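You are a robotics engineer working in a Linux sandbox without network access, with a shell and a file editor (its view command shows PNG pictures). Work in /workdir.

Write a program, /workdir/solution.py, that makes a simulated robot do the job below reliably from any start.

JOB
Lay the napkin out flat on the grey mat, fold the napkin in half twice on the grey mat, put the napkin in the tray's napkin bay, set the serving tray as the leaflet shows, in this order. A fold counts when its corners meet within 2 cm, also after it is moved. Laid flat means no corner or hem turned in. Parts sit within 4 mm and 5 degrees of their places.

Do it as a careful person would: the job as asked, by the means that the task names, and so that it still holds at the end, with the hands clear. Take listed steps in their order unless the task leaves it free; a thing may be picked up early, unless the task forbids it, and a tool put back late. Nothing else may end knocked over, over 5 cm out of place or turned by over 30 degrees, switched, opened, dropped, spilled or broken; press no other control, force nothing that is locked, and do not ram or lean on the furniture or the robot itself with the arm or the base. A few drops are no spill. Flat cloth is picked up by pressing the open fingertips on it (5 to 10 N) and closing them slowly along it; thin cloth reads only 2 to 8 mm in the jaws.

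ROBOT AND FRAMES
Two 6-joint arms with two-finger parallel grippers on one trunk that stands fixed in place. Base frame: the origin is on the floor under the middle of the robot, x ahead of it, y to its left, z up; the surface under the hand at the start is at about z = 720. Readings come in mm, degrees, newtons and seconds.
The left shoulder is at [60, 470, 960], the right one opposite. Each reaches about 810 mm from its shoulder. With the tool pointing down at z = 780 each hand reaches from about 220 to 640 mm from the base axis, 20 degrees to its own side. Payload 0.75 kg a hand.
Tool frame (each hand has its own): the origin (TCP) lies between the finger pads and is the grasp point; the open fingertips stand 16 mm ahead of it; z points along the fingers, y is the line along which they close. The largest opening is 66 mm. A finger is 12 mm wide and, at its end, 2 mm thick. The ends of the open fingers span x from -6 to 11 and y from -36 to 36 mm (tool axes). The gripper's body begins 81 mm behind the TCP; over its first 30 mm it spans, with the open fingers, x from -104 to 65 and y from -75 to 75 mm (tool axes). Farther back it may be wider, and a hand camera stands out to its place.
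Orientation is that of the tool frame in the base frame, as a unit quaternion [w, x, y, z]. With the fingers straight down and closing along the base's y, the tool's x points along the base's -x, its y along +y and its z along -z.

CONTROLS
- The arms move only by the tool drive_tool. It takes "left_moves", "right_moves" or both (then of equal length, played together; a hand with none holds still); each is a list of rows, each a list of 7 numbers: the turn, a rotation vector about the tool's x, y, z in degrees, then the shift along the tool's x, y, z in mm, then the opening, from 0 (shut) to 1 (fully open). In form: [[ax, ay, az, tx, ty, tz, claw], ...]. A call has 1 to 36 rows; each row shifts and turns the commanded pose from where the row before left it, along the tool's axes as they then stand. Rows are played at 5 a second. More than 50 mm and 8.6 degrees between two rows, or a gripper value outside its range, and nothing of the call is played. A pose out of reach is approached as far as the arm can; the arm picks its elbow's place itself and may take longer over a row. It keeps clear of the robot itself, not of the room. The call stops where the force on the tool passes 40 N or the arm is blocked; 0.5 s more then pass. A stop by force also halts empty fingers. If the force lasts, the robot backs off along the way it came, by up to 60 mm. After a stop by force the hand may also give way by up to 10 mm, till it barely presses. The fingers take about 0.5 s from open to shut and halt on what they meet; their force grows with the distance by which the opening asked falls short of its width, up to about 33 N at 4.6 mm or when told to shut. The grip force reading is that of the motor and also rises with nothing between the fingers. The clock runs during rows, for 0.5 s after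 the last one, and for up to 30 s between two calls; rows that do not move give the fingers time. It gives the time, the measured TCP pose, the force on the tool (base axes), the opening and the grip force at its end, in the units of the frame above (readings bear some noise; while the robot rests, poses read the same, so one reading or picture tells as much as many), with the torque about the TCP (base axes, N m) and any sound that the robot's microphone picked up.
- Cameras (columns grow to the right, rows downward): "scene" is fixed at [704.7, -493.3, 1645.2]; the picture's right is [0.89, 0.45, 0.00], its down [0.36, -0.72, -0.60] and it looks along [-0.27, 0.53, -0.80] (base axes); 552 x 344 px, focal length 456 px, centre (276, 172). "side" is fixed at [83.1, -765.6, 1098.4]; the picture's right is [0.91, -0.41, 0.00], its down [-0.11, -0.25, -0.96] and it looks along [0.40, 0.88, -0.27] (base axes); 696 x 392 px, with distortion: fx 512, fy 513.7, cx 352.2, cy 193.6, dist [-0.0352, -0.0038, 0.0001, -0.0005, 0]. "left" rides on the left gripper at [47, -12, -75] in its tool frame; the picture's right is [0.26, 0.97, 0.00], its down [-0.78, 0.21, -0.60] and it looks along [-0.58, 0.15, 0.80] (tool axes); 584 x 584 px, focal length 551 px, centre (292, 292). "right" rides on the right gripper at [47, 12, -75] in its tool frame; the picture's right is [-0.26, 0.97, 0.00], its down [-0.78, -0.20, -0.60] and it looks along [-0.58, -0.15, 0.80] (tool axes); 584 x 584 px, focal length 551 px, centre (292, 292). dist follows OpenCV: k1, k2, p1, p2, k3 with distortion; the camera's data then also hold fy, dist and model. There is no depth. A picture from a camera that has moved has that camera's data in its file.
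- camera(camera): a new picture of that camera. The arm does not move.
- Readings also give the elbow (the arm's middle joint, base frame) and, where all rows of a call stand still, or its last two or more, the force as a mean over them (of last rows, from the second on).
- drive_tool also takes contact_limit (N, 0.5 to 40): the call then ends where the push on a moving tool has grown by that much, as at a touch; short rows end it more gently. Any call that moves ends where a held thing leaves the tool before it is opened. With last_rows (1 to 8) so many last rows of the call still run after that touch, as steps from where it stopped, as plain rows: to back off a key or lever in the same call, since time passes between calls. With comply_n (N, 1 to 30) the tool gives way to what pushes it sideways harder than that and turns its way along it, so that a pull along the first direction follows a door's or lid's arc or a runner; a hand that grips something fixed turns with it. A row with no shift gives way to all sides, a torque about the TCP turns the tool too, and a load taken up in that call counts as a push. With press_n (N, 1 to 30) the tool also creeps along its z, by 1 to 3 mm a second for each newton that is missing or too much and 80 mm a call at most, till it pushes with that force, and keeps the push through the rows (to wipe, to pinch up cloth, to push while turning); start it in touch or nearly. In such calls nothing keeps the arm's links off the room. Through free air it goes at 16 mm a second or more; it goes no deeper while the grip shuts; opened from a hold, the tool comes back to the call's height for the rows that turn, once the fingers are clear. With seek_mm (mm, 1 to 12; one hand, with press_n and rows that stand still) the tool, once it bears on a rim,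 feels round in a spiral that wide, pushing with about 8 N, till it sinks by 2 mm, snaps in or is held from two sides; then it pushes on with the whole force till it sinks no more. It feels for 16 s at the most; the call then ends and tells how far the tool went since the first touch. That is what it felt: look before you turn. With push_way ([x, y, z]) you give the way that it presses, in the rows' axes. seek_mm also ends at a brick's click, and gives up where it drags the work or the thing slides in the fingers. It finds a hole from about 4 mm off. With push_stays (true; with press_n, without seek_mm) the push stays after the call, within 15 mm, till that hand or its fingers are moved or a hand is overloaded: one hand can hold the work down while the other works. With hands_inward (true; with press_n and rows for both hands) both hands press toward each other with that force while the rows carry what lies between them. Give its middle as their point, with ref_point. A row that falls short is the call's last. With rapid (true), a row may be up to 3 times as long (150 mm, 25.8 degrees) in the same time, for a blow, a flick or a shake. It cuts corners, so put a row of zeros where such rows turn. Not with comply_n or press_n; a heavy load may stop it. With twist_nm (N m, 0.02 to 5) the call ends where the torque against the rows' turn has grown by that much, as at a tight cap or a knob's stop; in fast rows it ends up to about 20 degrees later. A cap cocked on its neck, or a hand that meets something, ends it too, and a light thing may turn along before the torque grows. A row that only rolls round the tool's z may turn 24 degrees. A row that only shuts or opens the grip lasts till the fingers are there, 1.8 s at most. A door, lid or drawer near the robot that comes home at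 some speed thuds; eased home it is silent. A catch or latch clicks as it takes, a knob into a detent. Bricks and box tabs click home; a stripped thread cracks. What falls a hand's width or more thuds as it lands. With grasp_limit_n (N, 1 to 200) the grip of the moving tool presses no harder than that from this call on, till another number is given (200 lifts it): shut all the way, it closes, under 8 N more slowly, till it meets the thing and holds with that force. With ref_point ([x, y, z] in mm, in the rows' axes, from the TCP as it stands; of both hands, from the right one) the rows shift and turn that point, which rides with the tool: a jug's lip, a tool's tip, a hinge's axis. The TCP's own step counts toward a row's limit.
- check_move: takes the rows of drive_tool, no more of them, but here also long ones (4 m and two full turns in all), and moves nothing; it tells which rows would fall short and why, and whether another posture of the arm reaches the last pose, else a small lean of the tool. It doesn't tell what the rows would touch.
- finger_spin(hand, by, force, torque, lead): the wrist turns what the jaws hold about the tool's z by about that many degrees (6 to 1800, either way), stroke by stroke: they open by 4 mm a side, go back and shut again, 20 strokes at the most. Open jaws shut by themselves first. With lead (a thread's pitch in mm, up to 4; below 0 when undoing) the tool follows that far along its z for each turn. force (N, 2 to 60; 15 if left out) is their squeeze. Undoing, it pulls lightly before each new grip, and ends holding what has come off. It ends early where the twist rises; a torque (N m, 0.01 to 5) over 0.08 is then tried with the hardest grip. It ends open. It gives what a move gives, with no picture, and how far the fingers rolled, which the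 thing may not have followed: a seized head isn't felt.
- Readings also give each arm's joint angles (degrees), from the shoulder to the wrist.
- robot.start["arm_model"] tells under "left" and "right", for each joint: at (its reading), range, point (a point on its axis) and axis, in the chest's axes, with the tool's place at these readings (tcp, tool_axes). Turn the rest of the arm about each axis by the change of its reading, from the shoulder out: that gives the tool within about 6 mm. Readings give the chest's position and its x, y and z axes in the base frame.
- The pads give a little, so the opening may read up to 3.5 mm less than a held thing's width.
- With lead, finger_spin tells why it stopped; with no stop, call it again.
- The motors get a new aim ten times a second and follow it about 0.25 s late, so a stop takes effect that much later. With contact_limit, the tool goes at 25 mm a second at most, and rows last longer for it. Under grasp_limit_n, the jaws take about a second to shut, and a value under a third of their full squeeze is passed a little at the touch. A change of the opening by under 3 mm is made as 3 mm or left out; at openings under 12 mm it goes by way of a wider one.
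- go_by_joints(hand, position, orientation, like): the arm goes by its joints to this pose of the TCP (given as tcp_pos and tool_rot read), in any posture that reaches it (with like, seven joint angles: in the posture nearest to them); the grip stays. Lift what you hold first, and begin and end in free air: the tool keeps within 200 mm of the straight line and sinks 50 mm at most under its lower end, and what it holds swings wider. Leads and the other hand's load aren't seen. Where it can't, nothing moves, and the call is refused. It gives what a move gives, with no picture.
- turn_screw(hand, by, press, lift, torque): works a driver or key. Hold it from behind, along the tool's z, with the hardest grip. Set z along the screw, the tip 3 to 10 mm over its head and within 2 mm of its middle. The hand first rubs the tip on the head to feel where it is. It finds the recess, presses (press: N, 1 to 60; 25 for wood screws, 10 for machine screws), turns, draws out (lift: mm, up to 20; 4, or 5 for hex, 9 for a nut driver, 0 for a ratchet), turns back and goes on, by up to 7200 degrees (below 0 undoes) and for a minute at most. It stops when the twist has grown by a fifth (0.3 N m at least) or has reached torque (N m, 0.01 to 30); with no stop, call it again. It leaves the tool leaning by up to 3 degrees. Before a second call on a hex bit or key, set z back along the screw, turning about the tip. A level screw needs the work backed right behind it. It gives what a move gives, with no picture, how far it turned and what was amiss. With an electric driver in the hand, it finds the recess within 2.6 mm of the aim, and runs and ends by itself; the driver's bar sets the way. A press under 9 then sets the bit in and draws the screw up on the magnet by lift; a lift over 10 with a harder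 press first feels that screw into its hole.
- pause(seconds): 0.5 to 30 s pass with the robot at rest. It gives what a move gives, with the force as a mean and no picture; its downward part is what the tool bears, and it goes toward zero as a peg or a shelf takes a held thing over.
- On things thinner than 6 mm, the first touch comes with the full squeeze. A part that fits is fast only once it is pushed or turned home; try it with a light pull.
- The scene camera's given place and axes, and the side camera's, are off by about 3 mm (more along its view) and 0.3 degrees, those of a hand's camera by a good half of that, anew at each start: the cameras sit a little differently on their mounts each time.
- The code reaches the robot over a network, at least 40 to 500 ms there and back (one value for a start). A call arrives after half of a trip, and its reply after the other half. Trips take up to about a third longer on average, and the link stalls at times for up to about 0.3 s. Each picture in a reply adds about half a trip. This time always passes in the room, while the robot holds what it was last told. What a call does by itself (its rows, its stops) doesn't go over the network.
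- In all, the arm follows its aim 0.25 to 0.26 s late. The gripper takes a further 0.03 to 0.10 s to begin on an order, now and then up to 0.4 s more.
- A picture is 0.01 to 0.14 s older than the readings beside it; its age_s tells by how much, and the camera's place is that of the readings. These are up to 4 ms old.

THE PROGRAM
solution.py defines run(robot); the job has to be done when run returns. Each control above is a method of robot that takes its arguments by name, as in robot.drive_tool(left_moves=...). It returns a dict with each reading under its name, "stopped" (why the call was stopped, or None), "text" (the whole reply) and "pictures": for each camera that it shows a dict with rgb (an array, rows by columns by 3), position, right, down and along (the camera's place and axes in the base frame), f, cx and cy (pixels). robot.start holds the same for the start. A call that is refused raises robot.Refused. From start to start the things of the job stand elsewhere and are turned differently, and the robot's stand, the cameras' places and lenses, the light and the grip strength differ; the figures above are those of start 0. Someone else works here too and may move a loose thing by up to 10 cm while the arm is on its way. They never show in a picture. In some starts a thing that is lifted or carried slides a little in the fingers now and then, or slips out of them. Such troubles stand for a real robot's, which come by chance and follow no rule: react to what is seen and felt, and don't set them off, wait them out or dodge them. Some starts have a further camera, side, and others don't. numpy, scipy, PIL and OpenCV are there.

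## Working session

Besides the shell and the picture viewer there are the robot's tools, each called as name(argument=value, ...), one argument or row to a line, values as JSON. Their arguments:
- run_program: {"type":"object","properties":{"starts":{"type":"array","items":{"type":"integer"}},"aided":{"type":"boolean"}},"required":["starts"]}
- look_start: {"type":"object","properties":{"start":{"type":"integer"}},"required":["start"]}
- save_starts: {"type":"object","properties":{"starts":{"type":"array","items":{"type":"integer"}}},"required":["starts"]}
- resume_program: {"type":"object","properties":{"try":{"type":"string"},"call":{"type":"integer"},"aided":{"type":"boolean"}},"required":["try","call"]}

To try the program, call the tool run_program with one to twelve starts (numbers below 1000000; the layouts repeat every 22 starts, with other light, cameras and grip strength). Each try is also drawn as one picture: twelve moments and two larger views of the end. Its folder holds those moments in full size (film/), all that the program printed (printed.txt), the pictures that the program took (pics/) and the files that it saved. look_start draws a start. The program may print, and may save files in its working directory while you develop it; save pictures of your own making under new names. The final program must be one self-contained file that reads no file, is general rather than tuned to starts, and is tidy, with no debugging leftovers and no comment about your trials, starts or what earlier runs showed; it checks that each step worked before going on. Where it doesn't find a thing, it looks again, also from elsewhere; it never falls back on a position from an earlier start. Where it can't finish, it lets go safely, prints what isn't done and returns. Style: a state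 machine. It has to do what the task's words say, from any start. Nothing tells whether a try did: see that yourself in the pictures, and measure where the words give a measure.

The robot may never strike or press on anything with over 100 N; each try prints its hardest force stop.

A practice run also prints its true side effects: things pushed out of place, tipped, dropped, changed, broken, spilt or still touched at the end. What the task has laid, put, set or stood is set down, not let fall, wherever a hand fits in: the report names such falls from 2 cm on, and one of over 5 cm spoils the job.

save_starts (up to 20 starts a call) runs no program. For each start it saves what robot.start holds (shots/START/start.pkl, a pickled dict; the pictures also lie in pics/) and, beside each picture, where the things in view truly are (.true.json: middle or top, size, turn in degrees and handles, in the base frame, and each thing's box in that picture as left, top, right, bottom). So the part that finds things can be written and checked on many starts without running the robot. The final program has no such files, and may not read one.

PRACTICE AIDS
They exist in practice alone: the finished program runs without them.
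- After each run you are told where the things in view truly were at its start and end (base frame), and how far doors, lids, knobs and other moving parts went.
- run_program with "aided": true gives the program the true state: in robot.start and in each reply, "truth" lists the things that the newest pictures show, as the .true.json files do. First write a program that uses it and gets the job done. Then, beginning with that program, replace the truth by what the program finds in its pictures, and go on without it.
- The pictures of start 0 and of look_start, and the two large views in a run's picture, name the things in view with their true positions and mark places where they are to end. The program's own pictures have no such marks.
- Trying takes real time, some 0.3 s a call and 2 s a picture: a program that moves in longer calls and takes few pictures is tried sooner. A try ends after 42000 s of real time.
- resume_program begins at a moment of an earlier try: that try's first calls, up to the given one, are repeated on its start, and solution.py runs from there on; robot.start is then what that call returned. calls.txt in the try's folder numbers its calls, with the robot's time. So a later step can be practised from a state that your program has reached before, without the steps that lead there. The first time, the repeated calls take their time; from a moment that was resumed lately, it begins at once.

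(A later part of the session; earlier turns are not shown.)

run_program(
  starts=[352,353,355,358,361,362,364,366,369,372,368,461],
  aided=true,
)

```text
start 352: the program ran to its end; ended at 952 s after 611 calls; force stops 0; side effects: none; picture: runs/227_start352/film.png
truly, at the start (base frame, mm): napkin middle [333.0, 119.0, 747.0], its own corners [[267.0, 235.0, 727.0], [263.0, 62.0, 727.0], [325.0, 111.0, 797.0], [442.0, 194.0, 727.0]], 21% lying open; grey mat top [468.0, 520.0, 720.0], turned -90.0 degrees; serving tray middle [363.0, 120.0, 730.0], turned -102.0 degrees; oil cruet middle [547.0, -129.0, 767.0], turned -163.0 degrees; yellow stopper middle [545.0, -200.0, 733.0], turned -137.0 degrees; salt pot middle [290.0, -90.0, 743.0], turned 93.0 degrees; blue lid middle [442.0, -227.0, 732.0], turned -61.0 degrees; oregano pot middle [417.0, -126.0, 743.0], turned -5.0 degrees; green lid middle [299.0, -188.0, 732.0], turned -81.0 degrees; pepper pot middle [219.0, -120.0, 743.0], turned 157.0 degrees; black lid middle [228.0, -198.0, 732.0], turned -110.0 degrees; caper jar middle [393.0, -375.0, 753.0], turned -90.0 degrees; olive oil tin middle [262.0, -375.0, 740.0], turned 0.0 degrees; sea salt box middle [483.0, -370.0, 740.0], turned -86.0 degrees
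truly, at the end (base frame, mm): napkin middle [333.0, 115.0, 729.0], its own corners [[441.0, 181.0, 727.0], [432.0, 181.0, 726.0], [441.0, 181.0, 731.0], [442.0, 184.0, 727.0]], 26% lying open; grey mat top [468.0, 520.0, 720.0], turned -90.0 degrees; tray's napkin bay top [324.0, 129.0, 726.0], turned -102.0 degrees; serving tray middle [363.0, 120.0, 730.0], turned -102.0 degrees; oil cruet middle [508.0, 187.0, 773.0], turned -96.0 degrees; yellow stopper middle [508.0, 187.0, 822.0], turned 94.0 degrees; salt pot middle [494.0, 123.0, 749.0], turned 102.0 degrees; blue lid middle [495.0, 124.0, 777.0], turned 23.0 degrees; oregano pot middle [480.0, 63.0, 749.0], turned 3.0 degrees; green lid middle [479.0, 63.0, 777.0], turned -138.0 degrees; pepper pot middle [465.0, 1.0, 749.0], turned 59.0 degrees; black lid middle [465.0, 0.0, 777.0], turned 140.0 degrees; caper jar middle [393.0, -375.0, 753.0], turned -90.0 degrees; olive oil tin middle [262.0, -375.0, 740.0], turned 0.0 degrees; shipping label middle [543.0, -495.0, 795.0], turned -90.0 degrees; brown carton left top flap middle [400.0, -540.0, 728.0], turned to 0.0 degrees (shut 90.0, open 0.0)
truly, parts that move: brown carton left bottom flap turns from 90 (shut) to 0 (open) degrees: 0 at the start, 0 to 0 on the way, 0 at the end; brown carton left wall turns from 90 (shut) to 0 (open) degrees: 2 at the start, 2 to 2 on the way, 2 at the end; brown carton left top flap turns from 90 (shut) to 0 (open) degrees: 0 at the start, 0 to 0 on the way, 0 at the end

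start 353: the program ran to its end; ended at 1133 s after 683 calls; force stops 0; side effects: none; picture: runs/227_start353/film.png
truly, at the start (base frame, mm): napkin middle [408.0, -7.0, 747.0], its own corners [[329.0, 100.0, 727.0], [344.0, -72.0, 727.0], [401.0, -16.0, 797.0], [508.0, 79.0, 727.0]], 21% lying open; grey mat top [518.0, 370.0, 720.0], turned -90.0 degrees; tray's napkin bay top [398.0, 1.0, 726.0], turned -96.0 degrees; serving tray middle [437.0, -3.0, 730.0], turned -96.0 degrees; oil cruet middle [522.0, -204.0, 767.0], turned -63.0 degrees; yellow stopper middle [449.0, -365.0, 733.0], turned 148.0 degrees; salt pot middle [429.0, -223.0, 743.0], turned -86.0 degrees; blue lid middle [502.0, -304.0, 732.0], turned -116.0 degrees; oregano pot middle [614.0, -255.0, 743.0], turned 167.0 degrees; green lid middle [365.0, -326.0, 732.0], turned -75.0 degrees; pepper pot middle [268.0, -273.0, 743.0], turned -67.0 degrees; black lid middle [283.0, -357.0, 732.0], turned -69.0 degrees; caper jar middle [443.0, -525.0, 753.0], turned -90.0 degrees; olive oil tin middle [312.0, -525.0, 740.0], turned 0.0 degrees; sea salt box middle [533.0, -520.0, 740.0], turned -86.0 degrees
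truly, at the end (base frame, mm): napkin middle [400.0, 7.0, 729.0], its own corners [[498.0, 85.0, 727.0], [498.0, 80.0, 727.0], [496.0, 86.0, 732.0], [502.0, 87.0, 728.0]], 26% lying open; grey mat top [518.0, 370.0, 720.0], turned -90.0 degrees; tray's napkin bay top [406.0, 0.0, 726.0], turned -95.0 degrees; serving tray middle [446.0, -3.0, 730.0], turned -95.0 degrees; oil cruet middle [580.0, 79.0, 773.0], turned -17.0 degrees; yellow stopper middle [580.0, 79.0, 824.0], turned -128.0 degrees; salt pot middle [575.0, 16.0, 749.0], turned -78.0 degrees; blue lid middle [576.0, 16.0, 777.0], turned -91.0 degrees; oregano pot middle [568.0, -46.0, 749.0], turned 170.0 degrees; green lid middle [568.0, -46.0, 777.0], turned -60.0 degrees; pepper pot middle [562.0, -110.0, 749.0], turned -136.0 degrees; black lid middle [561.0, -111.0, 777.0], turned -19.0 degrees; olive oil tin middle [312.0, -525.0, 740.0], turned 0.0 degrees; caper jar middle [443.0, -525.0, 753.0], turned -90.0 degrees; sea salt box middle [533.0, -520.0, 740.0], turned -86.0 degrees; brown carton left bottom flap middle [285.0, -690.0, 728.0], turned to 0.0 degrees (shut 90.0, open 0.0)
truly, parts that move: brown carton left bottom flap turns from 90 (shut) to 0 (open) degrees: 0 at the start, 0 to 0 on the way, 0 at the end; brown carton left wall turns from 90 (shut) to 0 (open) degrees: 2 at the start, 2 to 2 on the way, 2 at the end; brown carton left top flap turns from 90 (shut) to 0 (open) degrees: 0 at the start, 0 to 0 on the way, 0 at the end
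1089 s, press_cap: the left hand cannot reach [575.  82. 891.]

start 355: the program ran to its end; ended at 1483 s after 773 calls; force stops 0; side effects: table napkin is still touched; picture: runs/227_start355/film.png
truly, at the start (base frame, mm): napkin middle [459.0, -83.0, 747.0], its own corners [[380.0, 24.0, 727.0], [396.0, -148.0, 727.0], [452.0, -93.0, 797.0], [559.0, 3.0, 727.0]], 21% lying open; grey mat top [568.0, 320.0, 720.0], turned -90.0 degrees; serving tray middle [489.0, -79.0, 730.0], turned -96.0 degrees; oil cruet middle [654.0, -321.0, 767.0], turned 137.0 degrees; yellow stopper middle [579.0, -370.0, 733.0], turned 22.0 degrees; salt pot middle [600.0, -454.0, 743.0], turned -26.0 degrees; blue lid middle [311.0, -444.0, 732.0], turned -86.0 degrees; oregano pot middle [478.0, -413.0, 743.0], turned -38.0 degrees; green lid middle [394.0, -305.0, 732.0], turned 136.0 degrees; pepper pot middle [315.0, -332.0, 743.0], turned -85.0 degrees; black lid middle [547.0, -304.0, 732.0], turned 19.0 degrees; olive oil tin middle [362.0, -575.0, 740.0], turned 0.0 degrees; caper jar middle [493.0, -575.0, 753.0], turned -90.0 degrees; sea salt box middle [583.0, -570.0, 740.0], turned -86.0 degrees
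truly, at the end (base frame, mm): napkin middle [339.0, 114.0, 1278.0], its own corners [[345.0, 206.0, 1272.0], [394.0, 145.0, 1193.0], [332.0, 64.0, 1100.0], [393.0, 105.0, 1221.0]], 8% lying open; grey mat top [568.0, 320.0, 720.0], turned -90.0 degrees; tray's napkin bay top [449.0, -62.0, 726.0], turned -99.0 degrees; serving tray middle [488.0, -68.0, 730.0], turned -99.0 degrees; oil cruet middle [654.0, -321.0, 767.0], turned 137.0 degrees; yellow stopper middle [579.0, -370.0, 733.0], turned 22.0 degrees; salt pot middle [600.0, -454.0, 743.0], turned -26.0 degrees; blue lid middle [311.0, -444.0, 732.0], turned -86.0 degrees; oregano pot middle [478.0, -413.0, 743.0], turned -38.0 degrees; green lid middle [394.0, -305.0, 732.0], turned 136.0 degrees; pepper pot middle [315.0, -332.0, 743.0], turned -85.0 degrees; black lid middle [547.0, -304.0, 732.0], turned 19.0 degrees
truly, parts that move: brown carton left bottom flap turns from 90 (shut) to 0 (open) degrees: 0 at the start, 0 to 0 on the way, 0 at the end; brown carton left wall turns from 90 (shut) to 0 (open) degrees: 2 at the start, 2 to 2 on the way, 2 at the end
141 s, take_neighbour: stopped in row 5 (left hand): the held thing left the tool; the commanded pose is now the measured one
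258 s, take_neighbour: two corners were pinched together
341 s, take_neighbour: no neighbouring corner lies bare
473 s, spread: the napkin does not lie open
803 s, spread: the napkin does not lie flat
974 s, take_neighbour: no neighbouring corner lies bare
1059 s, take_neighbour: no neighbouring corner lies bare
1156 s, take_neighbour: no neighbouring corner lies bare
1240 s, take_neighbour: no neighbouring corner lies bare
1351 s, lay_flat: the napkin slipped from a hand
^^^^^^^^^
SystemError: out of real time

start 358: the program ran to its end; ended at 2152 s after 1367 calls; force stops 0; side effects: none; picture: runs/227_start358/film.png
truly, at the start (base frame, mm): napkin middle [356.0, -28.0, 747.0], its own corners [[264.0, 68.0, 727.0], [301.0, -100.0, 727.0], [350.0, -38.0, 797.0], [444.0, 70.0, 727.0]], 21% lying open; grey mat top [518.0, 370.0, 720.0], turned -90.0 degrees; tray's napkin bay top [345.0, -21.0, 726.0], turned -89.0 degrees; serving tray middle [385.0, -20.0, 730.0], turned -89.0 degrees; oil cruet middle [603.0, -199.0, 767.0], turned 83.0 degrees; yellow stopper middle [549.0, -280.0, 733.0], turned 86.0 degrees; salt pot middle [442.0, -248.0, 743.0], turned -38.0 degrees; blue lid middle [480.0, -364.0, 732.0], turned -91.0 degrees; oregano pot middle [357.0, -249.0, 743.0], turned -5.0 degrees; green lid middle [341.0, -349.0, 732.0], turned -11.0 degrees; pepper pot middle [275.0, -221.0, 743.0], turned 3.0 degrees; black lid middle [250.0, -317.0, 732.0], turned 95.0 degrees; caper jar middle [443.0, -525.0, 753.0], turned -90.0 degrees; olive oil tin middle [312.0, -525.0, 740.0], turned 0.0 degrees; sea salt box middle [533.0, -520.0, 740.0], turned -86.0 degrees
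truly, at the end (base frame, mm): napkin middle [347.0, -15.0, 729.0], its own corners [[434.0, 75.0, 736.0], [439.0, 77.0, 728.0], [435.0, 74.0, 727.0], [430.0, 69.0, 727.0]], 25% lying open; grey mat top [518.0, 370.0, 720.0], turned -90.0 degrees; tray's napkin bay top [344.0, -23.0, 726.0], turned -88.0 degrees; serving tray middle [384.0, -22.0, 730.0], turned -88.0 degrees; oil cruet middle [508.0, 76.0, 773.0], turned 156.0 degrees; yellow stopper middle [549.0, -280.0, 733.0], turned 86.0 degrees; salt pot middle [509.0, 15.0, 749.0], turned -23.0 degrees; blue lid middle [480.0, -364.0, 732.0], turned -91.0 degrees; oregano pot middle [411.0, -254.0, 742.0], turned 25.0 degrees; green lid middle [341.0, -349.0, 732.0], turned -11.0 degrees; pepper pot middle [512.0, -113.0, 749.0], turned -8.0 degrees; black lid middle [250.0, -317.0, 732.0], turned 95.0 degrees; olive oil tin middle [312.0, -525.0, 740.0], turned 0.0 degrees; caper jar middle [443.0, -525.0, 753.0], turned -90.0 degrees; sea salt box middle [533.0, -520.0, 740.0], turned -86.0 degrees; brown carton left bottom flap middle [285.0, -690.0, 728.0], turned to 0.0 degrees (shut 90.0, open 0.0)
truly, parts that move: brown carton left bottom flap turns from 90 (shut) to 0 (open) degrees: 0 at the start, 0 to 0 on the way, 0 at the end; brown carton left wall turns from 90 (shut) to 0 (open) degrees: 2 at the start, 2 to 2 on the way, 2 at the end
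199 s, take_neighbour: no neighbouring corner lies bare
666 s, stow: the fingers did not get hold of the cloth
736 s, check_bay: the corners of the fold lie 27 mm apart
1454 s, carry_part: stopped in row 8 (right hand): the held thing left the tool; the commanded pose is now the measured one
1598 s, choose_way: the oregano pot is not seen standing where a hand can fetch it
1633 s, choose_way: the oregano pot is not seen standing where a hand can fetch it
1679 s, choose_way: the oregano pot is not seen standing where a hand can fetch it
1725 s, choose_way: the oregano pot is not seen standing where a hand can fetch it
1771 s, choose_way: the oregano pot is not seen standing where a hand can fetch it
1816 s, choose_way: the oregano pot is not seen standing where a hand can fetch it
1861 s, choose_way: the oregano pot is not seen standing where a hand can fetch it
1907 s, choose_way: the oregano pot is not seen standing where a hand can fetch it
1952 s, choose_way: the oregano pot is not seen standing where a hand can fetch it
1998 s, choose_way: the oregano pot is not seen standing where a hand can fetch it
2043 s, choose_way: the oregano pot is not seen standing where a hand can fetch it
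2089 s, choose_way: the oregano pot is not seen standing where a hand can fetch it
2134 s, choose_way: the oregano pot is not seen standing where a hand can fetch it
Not done: the oregano pot is not in its place.
Not done: the blue lid is not in its place.
Not done: the green lid is not in its place.
Not done: the black lid is not in its place.
Not done: the yellow stopper is not in its place.

start 361: the program ran to its end; ended at 1416 s after 749 calls; force stops 0; side effects: table napkin is still touched; picture: runs/227_start361/film.png
truly, at the start (base frame, mm): napkin middle [452.0, 27.0, 747.0], its own corners [[361.0, 125.0, 727.0], [395.0, -45.0, 727.0], [446.0, 17.0, 797.0], [541.0, 124.0, 727.0]], 21% lying open; grey mat top [568.0, 420.0, 720.0], turned -90.0 degrees; tray's napkin bay top [440.0, 34.0, 726.0], turned -90.0 degrees; serving tray middle [480.0, 34.0, 730.0], turned -90.0 degrees; oil cruet middle [582.0, -164.0, 767.0], turned -160.0 degrees; yellow stopper middle [621.0, -247.0, 733.0], turned -64.0 degrees; salt pot middle [481.0, -214.0, 743.0], turned -95.0 degrees; blue lid middle [553.0, -298.0, 732.0], turned -81.0 degrees; oregano pot middle [391.0, -186.0, 743.0], turned -90.0 degrees; green lid middle [440.0, -292.0, 732.0], turned 14.0 degrees; pepper pot middle [313.0, -213.0, 743.0], turned -96.0 degrees; black lid middle [339.0, -299.0, 732.0], turned -102.0 degrees; olive oil tin middle [362.0, -475.0, 740.0], turned 0.0 degrees; caper jar middle [493.0, -475.0, 753.0], turned -90.0 degrees; sea salt box middle [583.0, -470.0, 740.0], turned -86.0 degrees
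truly, at the end (base frame, mm): napkin middle [347.0, 14.0, 1225.0], its own corners [[435.0, -13.0, 987.0], [391.0, 79.0, 1145.0], [321.0, 52.0, 1467.0], [327.0, 95.0, 1157.0]], 6% lying open; grey mat top [568.0, 420.0, 720.0], turned -90.0 degrees; tray's napkin bay top [441.0, 32.0, 726.0], turned -89.0 degrees; serving tray middle [481.0, 33.0, 730.0], turned -89.0 degrees; oil cruet middle [582.0, -164.0, 767.0], turned -160.0 degrees; yellow stopper middle [621.0, -247.0, 733.0], turned -64.0 degrees; salt pot middle [481.0, -214.0, 743.0], turned -95.0 degrees; blue lid middle [553.0, -298.0, 732.0], turned -81.0 degrees; oregano pot middle [391.0, -186.0, 743.0], turned -90.0 degrees; green lid middle [440.0, -292.0, 732.0], turned 14.0 degrees; pepper pot middle [313.0, -213.0, 743.0], turned -96.0 degrees; black lid middle [339.0, -299.0, 732.0], turned -102.0 degrees; tray leaflet middle [798.0, -36.0, 853.0], turned -98.0 degrees; caper jar middle [493.0, -475.0, 753.0], turned -90.0 degrees; olive oil tin middle [362.0, -475.0, 740.0], turned 0.0 degrees; sea salt box middle [583.0, -470.0, 740.0], turned -86.0 degrees
truly, parts that move: brown carton left wall turns from 90 (shut) to 0 (open) degrees: 2 at the start, 2 to 2 on the way, 2 at the end
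142 s, take_neighbour: two corners were pinched together
218 s, take_neighbour: no neighbouring corner lies bare
321 s, take_neighbour: two corners were pinched together
421 s, take_neighbour: two corners were pinched together
501 s, take_neighbour: no neighbouring corner lies bare
582 s, take_neighbour: no neighbouring corner lies bare
867 s, spread: the napkin does not lie open
1028 s, take_hem: the fingers missed the hanging napkin
1075 s, take_neighbour: no neighbouring corner lies bare
1159 s, take_neighbour: no neighbouring corner lies bare
1257 s, take_neighbour: two corners were pinched together
1371 s, take_neighbour: two corners were pinched together
^^^^^^^^^
SystemError: out of real time

start 362: the program ran to its end; ended at 1906 s after 1190 calls; force stops 0; side effects: table napkin is still touched; picture: runs/227_start362/film.png
truly, at the start (base frame, mm): napkin middle [393.0, 200.0, 747.0], its own corners [[318.0, 310.0, 727.0], [327.0, 138.0, 727.0], [386.0, 191.0, 797.0], [496.0, 282.0, 727.0]], 21% lying open; grey mat top [518.0, 570.0, 720.0], turned -90.0 degrees; serving tray middle [423.0, 203.0, 730.0], turned -98.0 degrees; oil cruet middle [350.0, -143.0, 767.0], turned 151.0 degrees; yellow stopper middle [411.0, -47.0, 733.0], turned -2.0 degrees; salt pot middle [269.0, -73.0, 743.0], turned 100.0 degrees; blue lid middle [573.0, -166.0, 732.0], turned -26.0 degrees; oregano pot middle [427.0, -177.0, 743.0], turned 14.0 degrees; green lid middle [478.0, -9.0, 732.0], turned 55.0 degrees; pepper pot middle [255.0, -151.0, 743.0], turned -120.0 degrees; black lid middle [566.0, -64.0, 732.0], turned -8.0 degrees; olive oil tin middle [312.0, -325.0, 740.0], turned 0.0 degrees; caper jar middle [443.0, -325.0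, 753.0], turned -90.0 degrees; sea salt box middle [533.0, -320.0, 740.0], turned -86.0 degrees; tray leaflet middle [766.0, 28.0, 853.0], turned -89.0 degrees
truly, at the end (base frame, mm): napkin middle [355.0, 22.0, 1273.0], its own corners [[431.0, 28.0, 1044.0], [340.0, 65.0, 1179.0], [342.0, 26.0, 1407.0], [337.0, 61.0, 1211.0]], 9% lying open; grey mat top [518.0, 570.0, 720.0], turned -90.0 degrees; tray's napkin bay top [383.0, 208.0, 726.0], turned -98.0 degrees; serving tray middle [423.0, 203.0, 730.0], turned -98.0 degrees; oil cruet middle [350.0, -143.0, 767.0], turned 151.0 degrees; yellow stopper middle [411.0, -47.0, 733.0], turned -2.0 degrees; salt pot middle [269.0, -73.0, 743.0], turned 100.0 degrees; blue lid middle [573.0, -166.0, 732.0], turned -26.0 degrees; oregano pot middle [427.0, -177.0, 743.0], turned 14.0 degrees; green lid middle [478.0, -9.0, 732.0], turned 55.0 degrees; pepper pot middle [255.0, -151.0, 743.0], turned -120.0 degrees; black lid middle [566.0, -64.0, 732.0], turned -8.0 degrees; olive oil tin middle [312.0, -325.0, 740.0], turned 0.0 degrees; caper jar middle [443.0, -325.0, 753.0], turned -90.0 degrees; sea salt box middle [533.0, -320.0, 740.0], turned -86.0 degrees
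truly, parts that move: brown carton left bottom flap turns from 90 (shut) to 0 (open) degrees: 0 at the start, 0 to 0 on the way, 0 at the end; brown carton left wall turns from 90 (shut) to 0 (open) degrees: 2 at the start, 2 to 2 on the way, 2 at the end; brown carton left top flap turns from 90 (shut) to 0 (open) degrees: 0 at the start, 0 to 0 on the way, 0 at the end; brown carton front bottom flap turns from 90 (shut) to 0 (open) degrees: 0 at the start, 0 to 0 on the way, 0 at the end
644 s, check_square: the corners of the fold lie 36 mm apart
1109 s, fold_second: only one layer of the strip was taken
1260 s, stow: the fingers did not get hold of the cloth
1310 s, stow: the fingers did not get hold of the cloth
1356 s, stow: the fingers did not get hold of the cloth
1402 s, stow: the fingers did not get hold of the cloth
1449 s, stow: the fingers did not get hold of the cloth
1498 s, stow: the fingers did not get hold of the cloth
1584 s, take_neighbour: no neighbouring corner lies bare
1646 s, take_hem: the fingers missed the hanging napkin
1671 s, take_hem: the fingers missed the hanging napkin
1858 s, spread: the napkin does not lie flat
^^^^^^^^^
SystemError: out of real time

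start 364: the program ran to its end; ended at 1472 s after 663 calls; force stops 0; side effects: table napkin is still touched; picture: runs/227_start364/film.png
truly, at the start (base frame, mm): napkin middle [470.0, -55.0, 747.0], its own corners [[391.0, 53.0, 727.0], [407.0, -119.0, 727.0], [463.0, -64.0, 797.0], [570.0, 32.0, 727.0]], 21% lying open; grey mat top [568.0, 320.0, 720.0], turned -90.0 degrees; serving tray middle [500.0, -51.0, 730.0], turned -96.0 degrees; oil cruet middle [653.0, -349.0, 767.0], turned -63.0 degrees; yellow stopper middle [638.0, -283.0, 733.0], turned 119.0 degrees; salt pot middle [502.0, -270.0, 743.0], turned -93.0 degrees; blue lid middle [487.0, -378.0, 732.0], turned 43.0 degrees; oregano pot middle [422.0, -300.0, 743.0], turned -60.0 degrees; green lid middle [396.0, -407.0, 732.0], turned -133.0 degrees; pepper pot middle [310.0, -297.0, 743.0], turned 149.0 degrees; black lid middle [301.0, -384.0, 732.0], turned -100.0 degrees; caper jar middle [493.0, -575.0, 753.0], turned -90.0 degrees; olive oil tin middle [362.0, -575.0, 740.0], turned 0.0 degrees; sea salt box middle [583.0, -570.0, 740.0], turned -86.0 degrees; tray leaflet middle [803.0, -191.0, 853.0], turned -90.0 degrees
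truly, at the end (base frame, mm): napkin middle [304.0, 97.0, 1358.0], its own corners [[298.0, 143.0, 1535.0], [326.0, 108.0, 1303.0], [357.0, 112.0, 1114.0], [321.0, 139.0, 1306.0]], 7% lying open; grey mat top [568.0, 320.0, 720.0], turned -90.0 degrees; tray's napkin bay top [460.0, -46.0, 726.0], turned -96.0 degrees; serving tray middle [500.0, -50.0, 730.0], turned -96.0 degrees; oil cruet middle [653.0, -349.0, 767.0], turned -63.0 degrees; yellow stopper middle [638.0, -283.0, 733.0], turned 119.0 degrees; salt pot middle [502.0, -270.0, 743.0], turned -93.0 degrees; blue lid middle [487.0, -378.0, 732.0], turned 43.0 degrees; oregano pot middle [422.0, -300.0, 743.0], turned -60.0 degrees; green lid middle [396.0, -407.0, 732.0], turned -133.0 degrees; pepper pot middle [310.0, -297.0, 743.0], turned 149.0 degrees; black lid middle [301.0, -384.0, 732.0], turned -100.0 degrees
truly, parts that move: brown carton left bottom flap turns from 90 (shut) to 0 (open) degrees: 0 at the start, 0 to 0 on the way, 0 at the end
138 s, take_neighbour: no neighbouring corner lies bare
235 s, take_neighbour: no neighbouring corner lies bare
331 s, take_neighbour: no neighbouring corner lies bare
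426 s, take_neighbour: no neighbouring corner lies bare
521 s, take_neighbour: no neighbouring corner lies bare
636 s, take_neighbour: two corners were pinched together
874 s, take_neighbour: no neighbouring corner lies bare
963 s, take_neighbour: no neighbouring corner lies bare
1057 s, take_neighbour: no neighbouring corner lies bare
1151 s, take_neighbour: no neighbouring corner lies bare
1244 s, take_neighbour: no neighbouring corner lies bare
^^^^^^^^^
SystemError: out of real time

start 366: the program ran to its end; ended at 1687 s after 868 calls; force stops 0; side effects: none; picture: runs/227_start366/film.png
truly, at the start (base frame, mm): napkin middle [415.0, 73.0, 747.0], its own corners [[334.0, 179.0, 727.0], [352.0, 7.0, 727.0], [408.0, 63.0, 797.0], [513.0, 160.0, 727.0]], 21% lying open; grey mat top [568.0, 420.0, 720.0], turned -90.0 degrees; serving tray middle [444.0, 77.0, 730.0], turned -95.0 degrees; oil cruet middle [549.0, -239.0, 767.0], turned 122.0 degrees; yellow stopper middle [370.0, -237.0, 733.0], turned -101.0 degrees; salt pot middle [639.0, -277.0, 743.0], turned -172.0 degrees; blue lid middle [523.0, -317.0, 732.0], turned 49.0 degrees; oregano pot middle [388.0, -354.0, 743.0], turned 141.0 degrees; green lid middle [445.0, -208.0, 732.0], turned -121.0 degrees; pepper pot middle [307.0, -213.0, 743.0], turned -80.0 degrees; black lid middle [313.0, -289.0, 732.0], turned -73.0 degrees; olive oil tin middle [362.0, -475.0, 740.0], turned 0.0 degrees; caper jar middle [493.0, -475.0, 753.0], turned -90.0 degrees; sea salt box middle [583.0, -470.0, 740.0], turned -86.0 degrees
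truly, at the end (base frame, mm): napkin middle [516.0, 264.0, 728.0], its own corners [[755.0, 377.0, 723.0], [620.0, 57.0, 758.0], [288.0, 161.0, 754.0], [415.0, 475.0, 721.0]], 91% lying open; grey mat top [568.0, 420.0, 720.0], turned -90.0 degrees; tray's napkin bay top [404.0, 80.0, 726.0], turned -95.0 degrees; serving tray middle [444.0, 76.0, 730.0], turned -95.0 degrees; oil cruet middle [549.0, -239.0, 767.0], turned 122.0 degrees; yellow stopper middle [370.0, -237.0, 733.0], turned -101.0 degrees; salt pot middle [639.0, -277.0, 743.0], turned -172.0 degrees; blue lid middle [523.0, -317.0, 732.0], turned 49.0 degrees; oregano pot middle [388.0, -354.0, 743.0], turned 141.0 degrees; green lid middle [445.0, -208.0, 732.0], turned -121.0 degrees; pepper pot middle [307.0, -213.0, 743.0], turned -80.0 degrees; black lid middle [313.0, -289.0, 732.0], turned -73.0 degrees; olive oil tin middle [362.0, -475.0, 740.0], turned 0.0 degrees; caper jar middle [493.0, -475.0, 753.0], turned -90.0 degrees
truly, parts that move: brown carton left bottom flap turns from 90 (shut) to 0 (open) degrees: 0 at the start, 0 to 0 on the way, 0 at the end; brown carton left wall turns from 90 (shut) to 0 (open) degrees: 2 at the start, 2 to 2 on the way, 2 at the end; brown carton left top flap turns from 90 (shut) to 0 (open) degrees: 0 at the start, 0 to 0 on the way, 0 at the end
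129 s, take_neighbour: no neighbouring corner lies bare
609 s, check_square: the corners of the fold lie 78 mm apart
823 s, take_neighbour: no neighbouring corner lies bare
1309 s, pinch_hem: the fingers did not get hold of the cloth
1329 s, spread: the napkin does not lie open
^^^^^^^^^
SystemError: out of real time

start 369: the program ran to its end; ended at 1270 s after 799 calls; force stops 0; side effects: none; picture: runs/227_start369/film.png
truly, at the start (base frame, mm): napkin middle [353.0, 30.0, 747.0], its own corners [[290.0, 147.0, 727.0], [281.0, -25.0, 727.0], [345.0, 21.0, 797.0], [464.0, 101.0, 727.0]], 21% lying open; grey mat top [468.0, 420.0, 720.0], turned -90.0 degrees; serving tray middle [383.0, 30.0, 730.0], turned -104.0 degrees; oil cruet middle [512.0, -187.0, 767.0], turned -7.0 degrees; yellow stopper middle [425.0, -185.0, 733.0], turned -169.0 degrees; salt pot middle [311.0, -214.0, 743.0], turned 176.0 degrees; blue lid middle [394.0, -286.0, 732.0], turned 86.0 degrees; oregano pot middle [536.0, -288.0, 743.0], turned -164.0 degrees; green lid middle [312.0, -302.0, 732.0], turned -73.0 degrees; pepper pot middle [222.0, -200.0, 743.0], turned -65.0 degrees; black lid middle [244.0, -303.0, 732.0], turned 99.0 degrees; caper jar middle [393.0, -475.0, 753.0], turned -90.0 degrees; olive oil tin middle [262.0, -475.0, 740.0], turned 0.0 degrees; tray leaflet middle [730.0, -124.0, 853.0], turned -90.0 degrees
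truly, at the end (base frame, mm): napkin middle [350.0, 28.0, 729.0], its own corners [[456.0, 99.0, 727.0], [455.0, 86.0, 727.0], [456.0, 95.0, 730.0], [460.0, 97.0, 727.0]], 26% lying open; grey mat top [468.0, 420.0, 720.0], turned -90.0 degrees; serving tray middle [384.0, 29.0, 730.0], turned -103.0 degrees; oil cruet middle [529.0, 92.0, 773.0], turned 55.0 degrees; yellow stopper middle [528.0, 92.0, 822.0], turned -139.0 degrees; salt pot middle [513.0, 30.0, 749.0], turned -177.0 degrees; blue lid middle [513.0, 30.0, 777.0], turned 114.0 degrees; oregano pot middle [497.0, -31.0, 749.0], turned -143.0 degrees; green lid middle [496.0, -31.0, 777.0], turned -61.0 degrees; pepper pot middle [483.0, -95.0, 749.0], turned -179.0 degrees; black lid middle [483.0, -96.0, 777.0], turned 139.0 degrees; caper jar middle [393.0, -475.0, 753.0], turned -90.0 degrees; olive oil tin middle [262.0, -475.0, 740.0], turned 0.0 degrees; sea salt box middle [483.0, -470.0, 740.0], turned -86.0 degrees; brown carton left wall middle [318.0, -640.0, 728.0], turned to 2.0 degrees (shut 90.0, open 0.0); shipping label middle [543.0, -595.0, 795.0], turned -90.0 degrees
truly, parts that move: brown carton left wall turns from 90 (shut) to 0 (open) degrees: 2 at the start, 2 to 2 on the way, 2 at the end; brown carton left bottom flap turns from 90 (shut) to 0 (open) degrees: 0 at the start, 0 to 0 on the way, 0 at the end; brown carton left top flap turns from 90 (shut) to 0 (open) degrees: 0 at the start, 0 to 0 on the way, 0 at the end
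921 s, seat_part: the black lid does not go into its place
1096 s, take_part: the yellow stopper is not where it was

start 372: the program ran to its end; ended at 1383 s after 784 calls; force stops 0; side effects: none; picture: runs/227_start372/film.png
truly, at the start (base frame, mm): napkin middle [403.0, -15.0, 747.0], its own corners [[333.0, 98.0, 727.0], [335.0, -74.0, 727.0], [396.0, -23.0, 797.0], [510.0, 64.0, 727.0]], 21% lying open; grey mat top [518.0, 370.0, 720.0], turned -90.0 degrees; tray's napkin bay top [394.0, -6.0, 726.0], turned -100.0 degrees; serving tray middle [433.0, -13.0, 730.0], turned -100.0 degrees; oil cruet middle [426.0, -248.0, 767.0], turned -7.0 degrees; yellow stopper middle [625.0, -301.0, 733.0], turned 105.0 degrees; salt pot middle [519.0, -291.0, 743.0], turned 32.0 degrees; blue lid middle [432.0, -356.0, 732.0], turned 149.0 degrees; oregano pot middle [358.0, -301.0, 743.0], turned -98.0 degrees; green lid middle [347.0, -398.0, 732.0], turned -32.0 degrees; pepper pot middle [303.0, -215.0, 743.0], turned -87.0 degrees; black lid middle [252.0, -329.0, 732.0], turned -84.0 degrees; caper jar middle [443.0, -525.0, 753.0], turned -90.0 degrees; olive oil tin middle [312.0, -525.0, 740.0], turned 0.0 degrees; sea salt box middle [533.0, -520.0, 740.0], turned -86.0 degrees
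truly, at the end (base frame, mm): napkin middle [395.0, -1.0, 728.0], its own corners [[500.0, 69.0, 727.0], [498.0, 64.0, 727.0], [503.0, 62.0, 730.0], [503.0, 70.0, 728.0]], 26% lying open; grey mat top [518.0, 370.0, 720.0], turned -90.0 degrees; tray's napkin bay top [395.0, -10.0, 726.0], turned -100.0 degrees; serving tray middle [435.0, -16.0, 730.0], turned -100.0 degrees; oil cruet middle [576.0, 56.0, 773.0], turned 38.0 degrees; yellow stopper middle [577.0, 56.0, 822.0], turned -153.0 degrees; salt pot middle [564.0, -5.0, 749.0], turned 34.0 degrees; blue lid middle [565.0, -5.0, 777.0], turned 174.0 degrees; oregano pot middle [554.0, -70.0, 749.0], turned -88.0 degrees; green lid middle [554.0, -70.0, 777.0], turned -6.0 degrees; pepper pot middle [542.0, -132.0, 749.0], turned -99.0 degrees; black lid middle [541.0, -133.0, 777.0], turned -44.0 degrees; olive oil tin middle [312.0, -525.0, 740.0], turned 0.0 degrees; caper jar middle [443.0, -525.0, 753.0], turned -90.0 degrees; sea salt box middle [533.0, -520.0, 740.0], turned -86.0 degrees; brown carton left wall middle [368.0, -690.0, 728.0], turned to 2.0 degrees (shut 90.0, open 0.0)
truly, parts that move: brown carton left top flap turns from 90 (shut) to 0 (open) degrees: 0 at the start, 0 to 0 on the way, 0 at the end; brown carton left bottom flap turns from 90 (shut) to 0 (open) degrees: 0 at the start, 0 to 0 on the way, 0 at the end; brown carton left wall turns from 90 (shut) to 0 (open) degrees: 2 at the start, 2 to 2 on the way, 2 at the end
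462 s, hand_over_hem: the fingers did not get hold of the cloth

start 368: the program ran to its end; ended at 1967 s after 1156 calls; force stops 0; side effects: table napkin is still touched; picture: runs/227_start368/film.png
truly, at the start (base frame, mm): napkin middle [386.0, 42.0, 747.0], its own corners [[327.0, 162.0, 727.0], [312.0, -10.0, 727.0], [378.0, 35.0, 797.0], [499.0, 110.0, 727.0]], 21% lying open; grey mat top [518.0, 370.0, 720.0], turned -90.0 degrees; tray's napkin bay top [378.0, 52.0, 726.0], turned -106.0 degrees; serving tray middle [416.0, 41.0, 730.0], turned -106.0 degrees; oil cruet middle [466.0, -344.0, 767.0], turned 120.0 degrees; yellow stopper middle [559.0, -166.0, 733.0], turned -94.0 degrees; salt pot middle [438.0, -250.0, 743.0], turned -107.0 degrees; blue lid middle [533.0, -250.0, 732.0], turned -52.0 degrees; oregano pot middle [287.0, -196.0, 743.0], turned -33.0 degrees; green lid middle [370.0, -372.0, 732.0], turned -28.0 degrees; pepper pot middle [351.0, -292.0, 743.0], turned 155.0 degrees; black lid middle [265.0, -325.0, 732.0], turned -116.0 degrees
truly, at the end (base frame, mm): napkin middle [334.0, -95.0, 1285.0], its own corners [[327.0, -52.0, 1097.0], [320.0, -32.0, 1088.0], [242.0, -145.0, 1322.0], [311.0, -172.0, 1391.0]], 10% lying open; grey mat top [518.0, 370.0, 720.0], turned -90.0 degrees; tray's napkin bay top [378.0, 53.0, 726.0], turned -106.0 degrees; serving tray middle [417.0, 42.0, 730.0], turned -106.0 degrees; oil cruet middle [466.0, -344.0, 767.0], turned 120.0 degrees; yellow stopper middle [559.0, -166.0, 733.0], turned -94.0 degrees; salt pot middle [438.0, -250.0, 743.0], turned -107.0 degrees; blue lid middle [533.0, -250.0, 732.0], turned -52.0 degrees; oregano pot middle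 [287.0, -196.0, 743.0], turned -33.0 degrees; green lid middle [370.0, -372.0, 732.0], turned -28.0 degrees; pepper pot middle [351.0, -292.0, 743.0], turned 155.0 degrees; black lid middle [265.0, -325.0, 732.0], turned -116.0 degrees
truly, parts that move: brown carton left bottom flap turns from 90 (shut) to 0 (open) degrees: 0 at the start, 0 to 0 on the way, 0 at the end; brown carton left wall turns from 90 (shut) to 0 (open) degrees: 2 at the start, 2 to 2 on the way, 2 at the end
103 s, take_hem: the fingers missed the hanging napkin
129 s, take_hem: the fingers missed the hanging napkin
559 s, stow: the fingers did not get hold of the cloth
663 s, check_bay: the corners of the fold lie 50 mm apart
1053 s, check_strip: the corners of the fold lie 20 mm apart
1638 s, stow: the fingers did not get hold of the cloth
1689 s, stow: the fingers did not get hold of the cloth
1761 s, check_bay: the corners of the fold lie 57 mm apart
^^^^^^^^^
SystemError: out of real time

start 461: the program ran to its end; ended at 666 s after 441 calls; force stops 0; side effects: none; picture: runs/227_start461/film.png
truly, at the start (base frame, mm): napkin middle [411.0, 82.0, 747.0], its own corners [[316.0, 176.0, 727.0], [357.0, 8.0, 727.0], [405.0, 71.0, 797.0], [496.0, 182.0, 727.0]], 21% lying open; grey mat top [568.0, 420.0, 720.0], turned -90.0 degrees; serving tray middle [439.0, 90.0, 730.0], turned -87.0 degrees; oil cruet middle [624.0, -165.0, 767.0], turned -102.0 degrees; yellow stopper middle [579.0, -228.0, 733.0], turned 127.0 degrees; salt pot middle [520.0, -147.0, 743.0], turned -159.0 degrees; blue lid middle [642.0, -306.0, 732.0], turned 81.0 degrees; oregano pot middle [516.0, -268.0, 743.0], turned -64.0 degrees; green lid middle [440.0, -265.0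, 732.0], turned -95.0 degrees; pepper pot middle [308.0, -151.0, 743.0], turned -56.0 degrees; black lid middle [314.0, -263.0, 732.0], turned -53.0 degrees; olive oil tin middle [362.0, -475.0, 740.0], turned 0.0 degrees; caper jar middle [493.0, -475.0, 753.0], turned -90.0 degrees; sea salt box middle [583.0, -470.0, 740.0], turned -86.0 degrees
truly, at the end (base frame, mm): napkin middle [540.0, 476.0, 732.0], its own corners [[498.0, 555.0, 721.0], [466.0, 413.0, 722.0], [496.0, 260.0, 721.0], [509.0, 428.0, 722.0]], 28% lying open; grey mat top [568.0, 420.0, 720.0], turned -90.0 degrees; tray's napkin bay top [402.0, 85.0, 726.0], turned -87.0 degrees; serving tray middle [442.0, 87.0, 730.0], turned -87.0 degrees; oil cruet middle [564.0, 188.0, 773.0], turned -28.0 degrees; yellow stopper middle [565.0, 187.0, 822.0], turned -55.0 degrees; salt pot middle [565.0, 126.0, 749.0], turned -122.0 degrees; blue lid middle [564.0, 127.0, 777.0], turned -61.0 degrees; oregano pot middle [570.0, 60.0, 749.0], turned -22.0 degrees; green lid middle [571.0, 60.0, 777.0], turned -34.0 degrees; pepper pot middle [573.0, -3.0, 749.0], turned -25.0 degrees; black lid middle [573.0, -4.0, 777.0], turned -30.0 degrees; olive oil tin middle [362.0, -475.0, 740.0], turned 0.0 degrees; caper jar middle [493.0, -475.0, 753.0], turned -90.0 degrees; brown carton left wall middle [418.0, -640.0, 728.0], turned to 2.0 degrees (shut 90.0, open 0.0); brown carton middle [418.0, -675.0, 722.0], turned -90.0 degrees
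truly, parts that move: brown carton left top flap turns from 90 (shut) to 0 (open) degrees: 0 at the start, 0 to 0 on the way, 0 at the end; brown carton left wall turns from 90 (shut) to 0 (open) degrees: 2 at the start, 2 to 2 on the way, 2 at the end; brown carton left bottom flap turns from 90 (shut) to 0 (open) degrees: 0 at the start, 0 to 0 on the way, 0 at the end; brown carton front bottom flap turns from 90 (shut) to 0 (open) degrees: 0 at the start, 0 to 0 on the way, 0 at the end
Not done: the napkin does not lie folded in its bay.
```

```bash
cd /workdir; ls runs | tail -15; wc -c src/*; cat plan.json
```

```text
226_start450
226_start452
226_start458
227_start352
227_start353
227_start355
227_start358
227_start361
227_start362
227_start364
227_start366
227_start368
227_start369
227_start372
227_start461
 35001 src/a_core.py
  3563 src/b_calib.py
  4539 src/c_plan.py
 14589 src/d_cloth_sight.py
  7214 src/e_part_sight.py
 42987 src/f_cloth.py
 25248 src/g_parts.py
  6861 src/h_job.py
  6562 src/z_dev.py
146564 total
{"all":{"real":5400,"check_square":24},"queue":[]}
```

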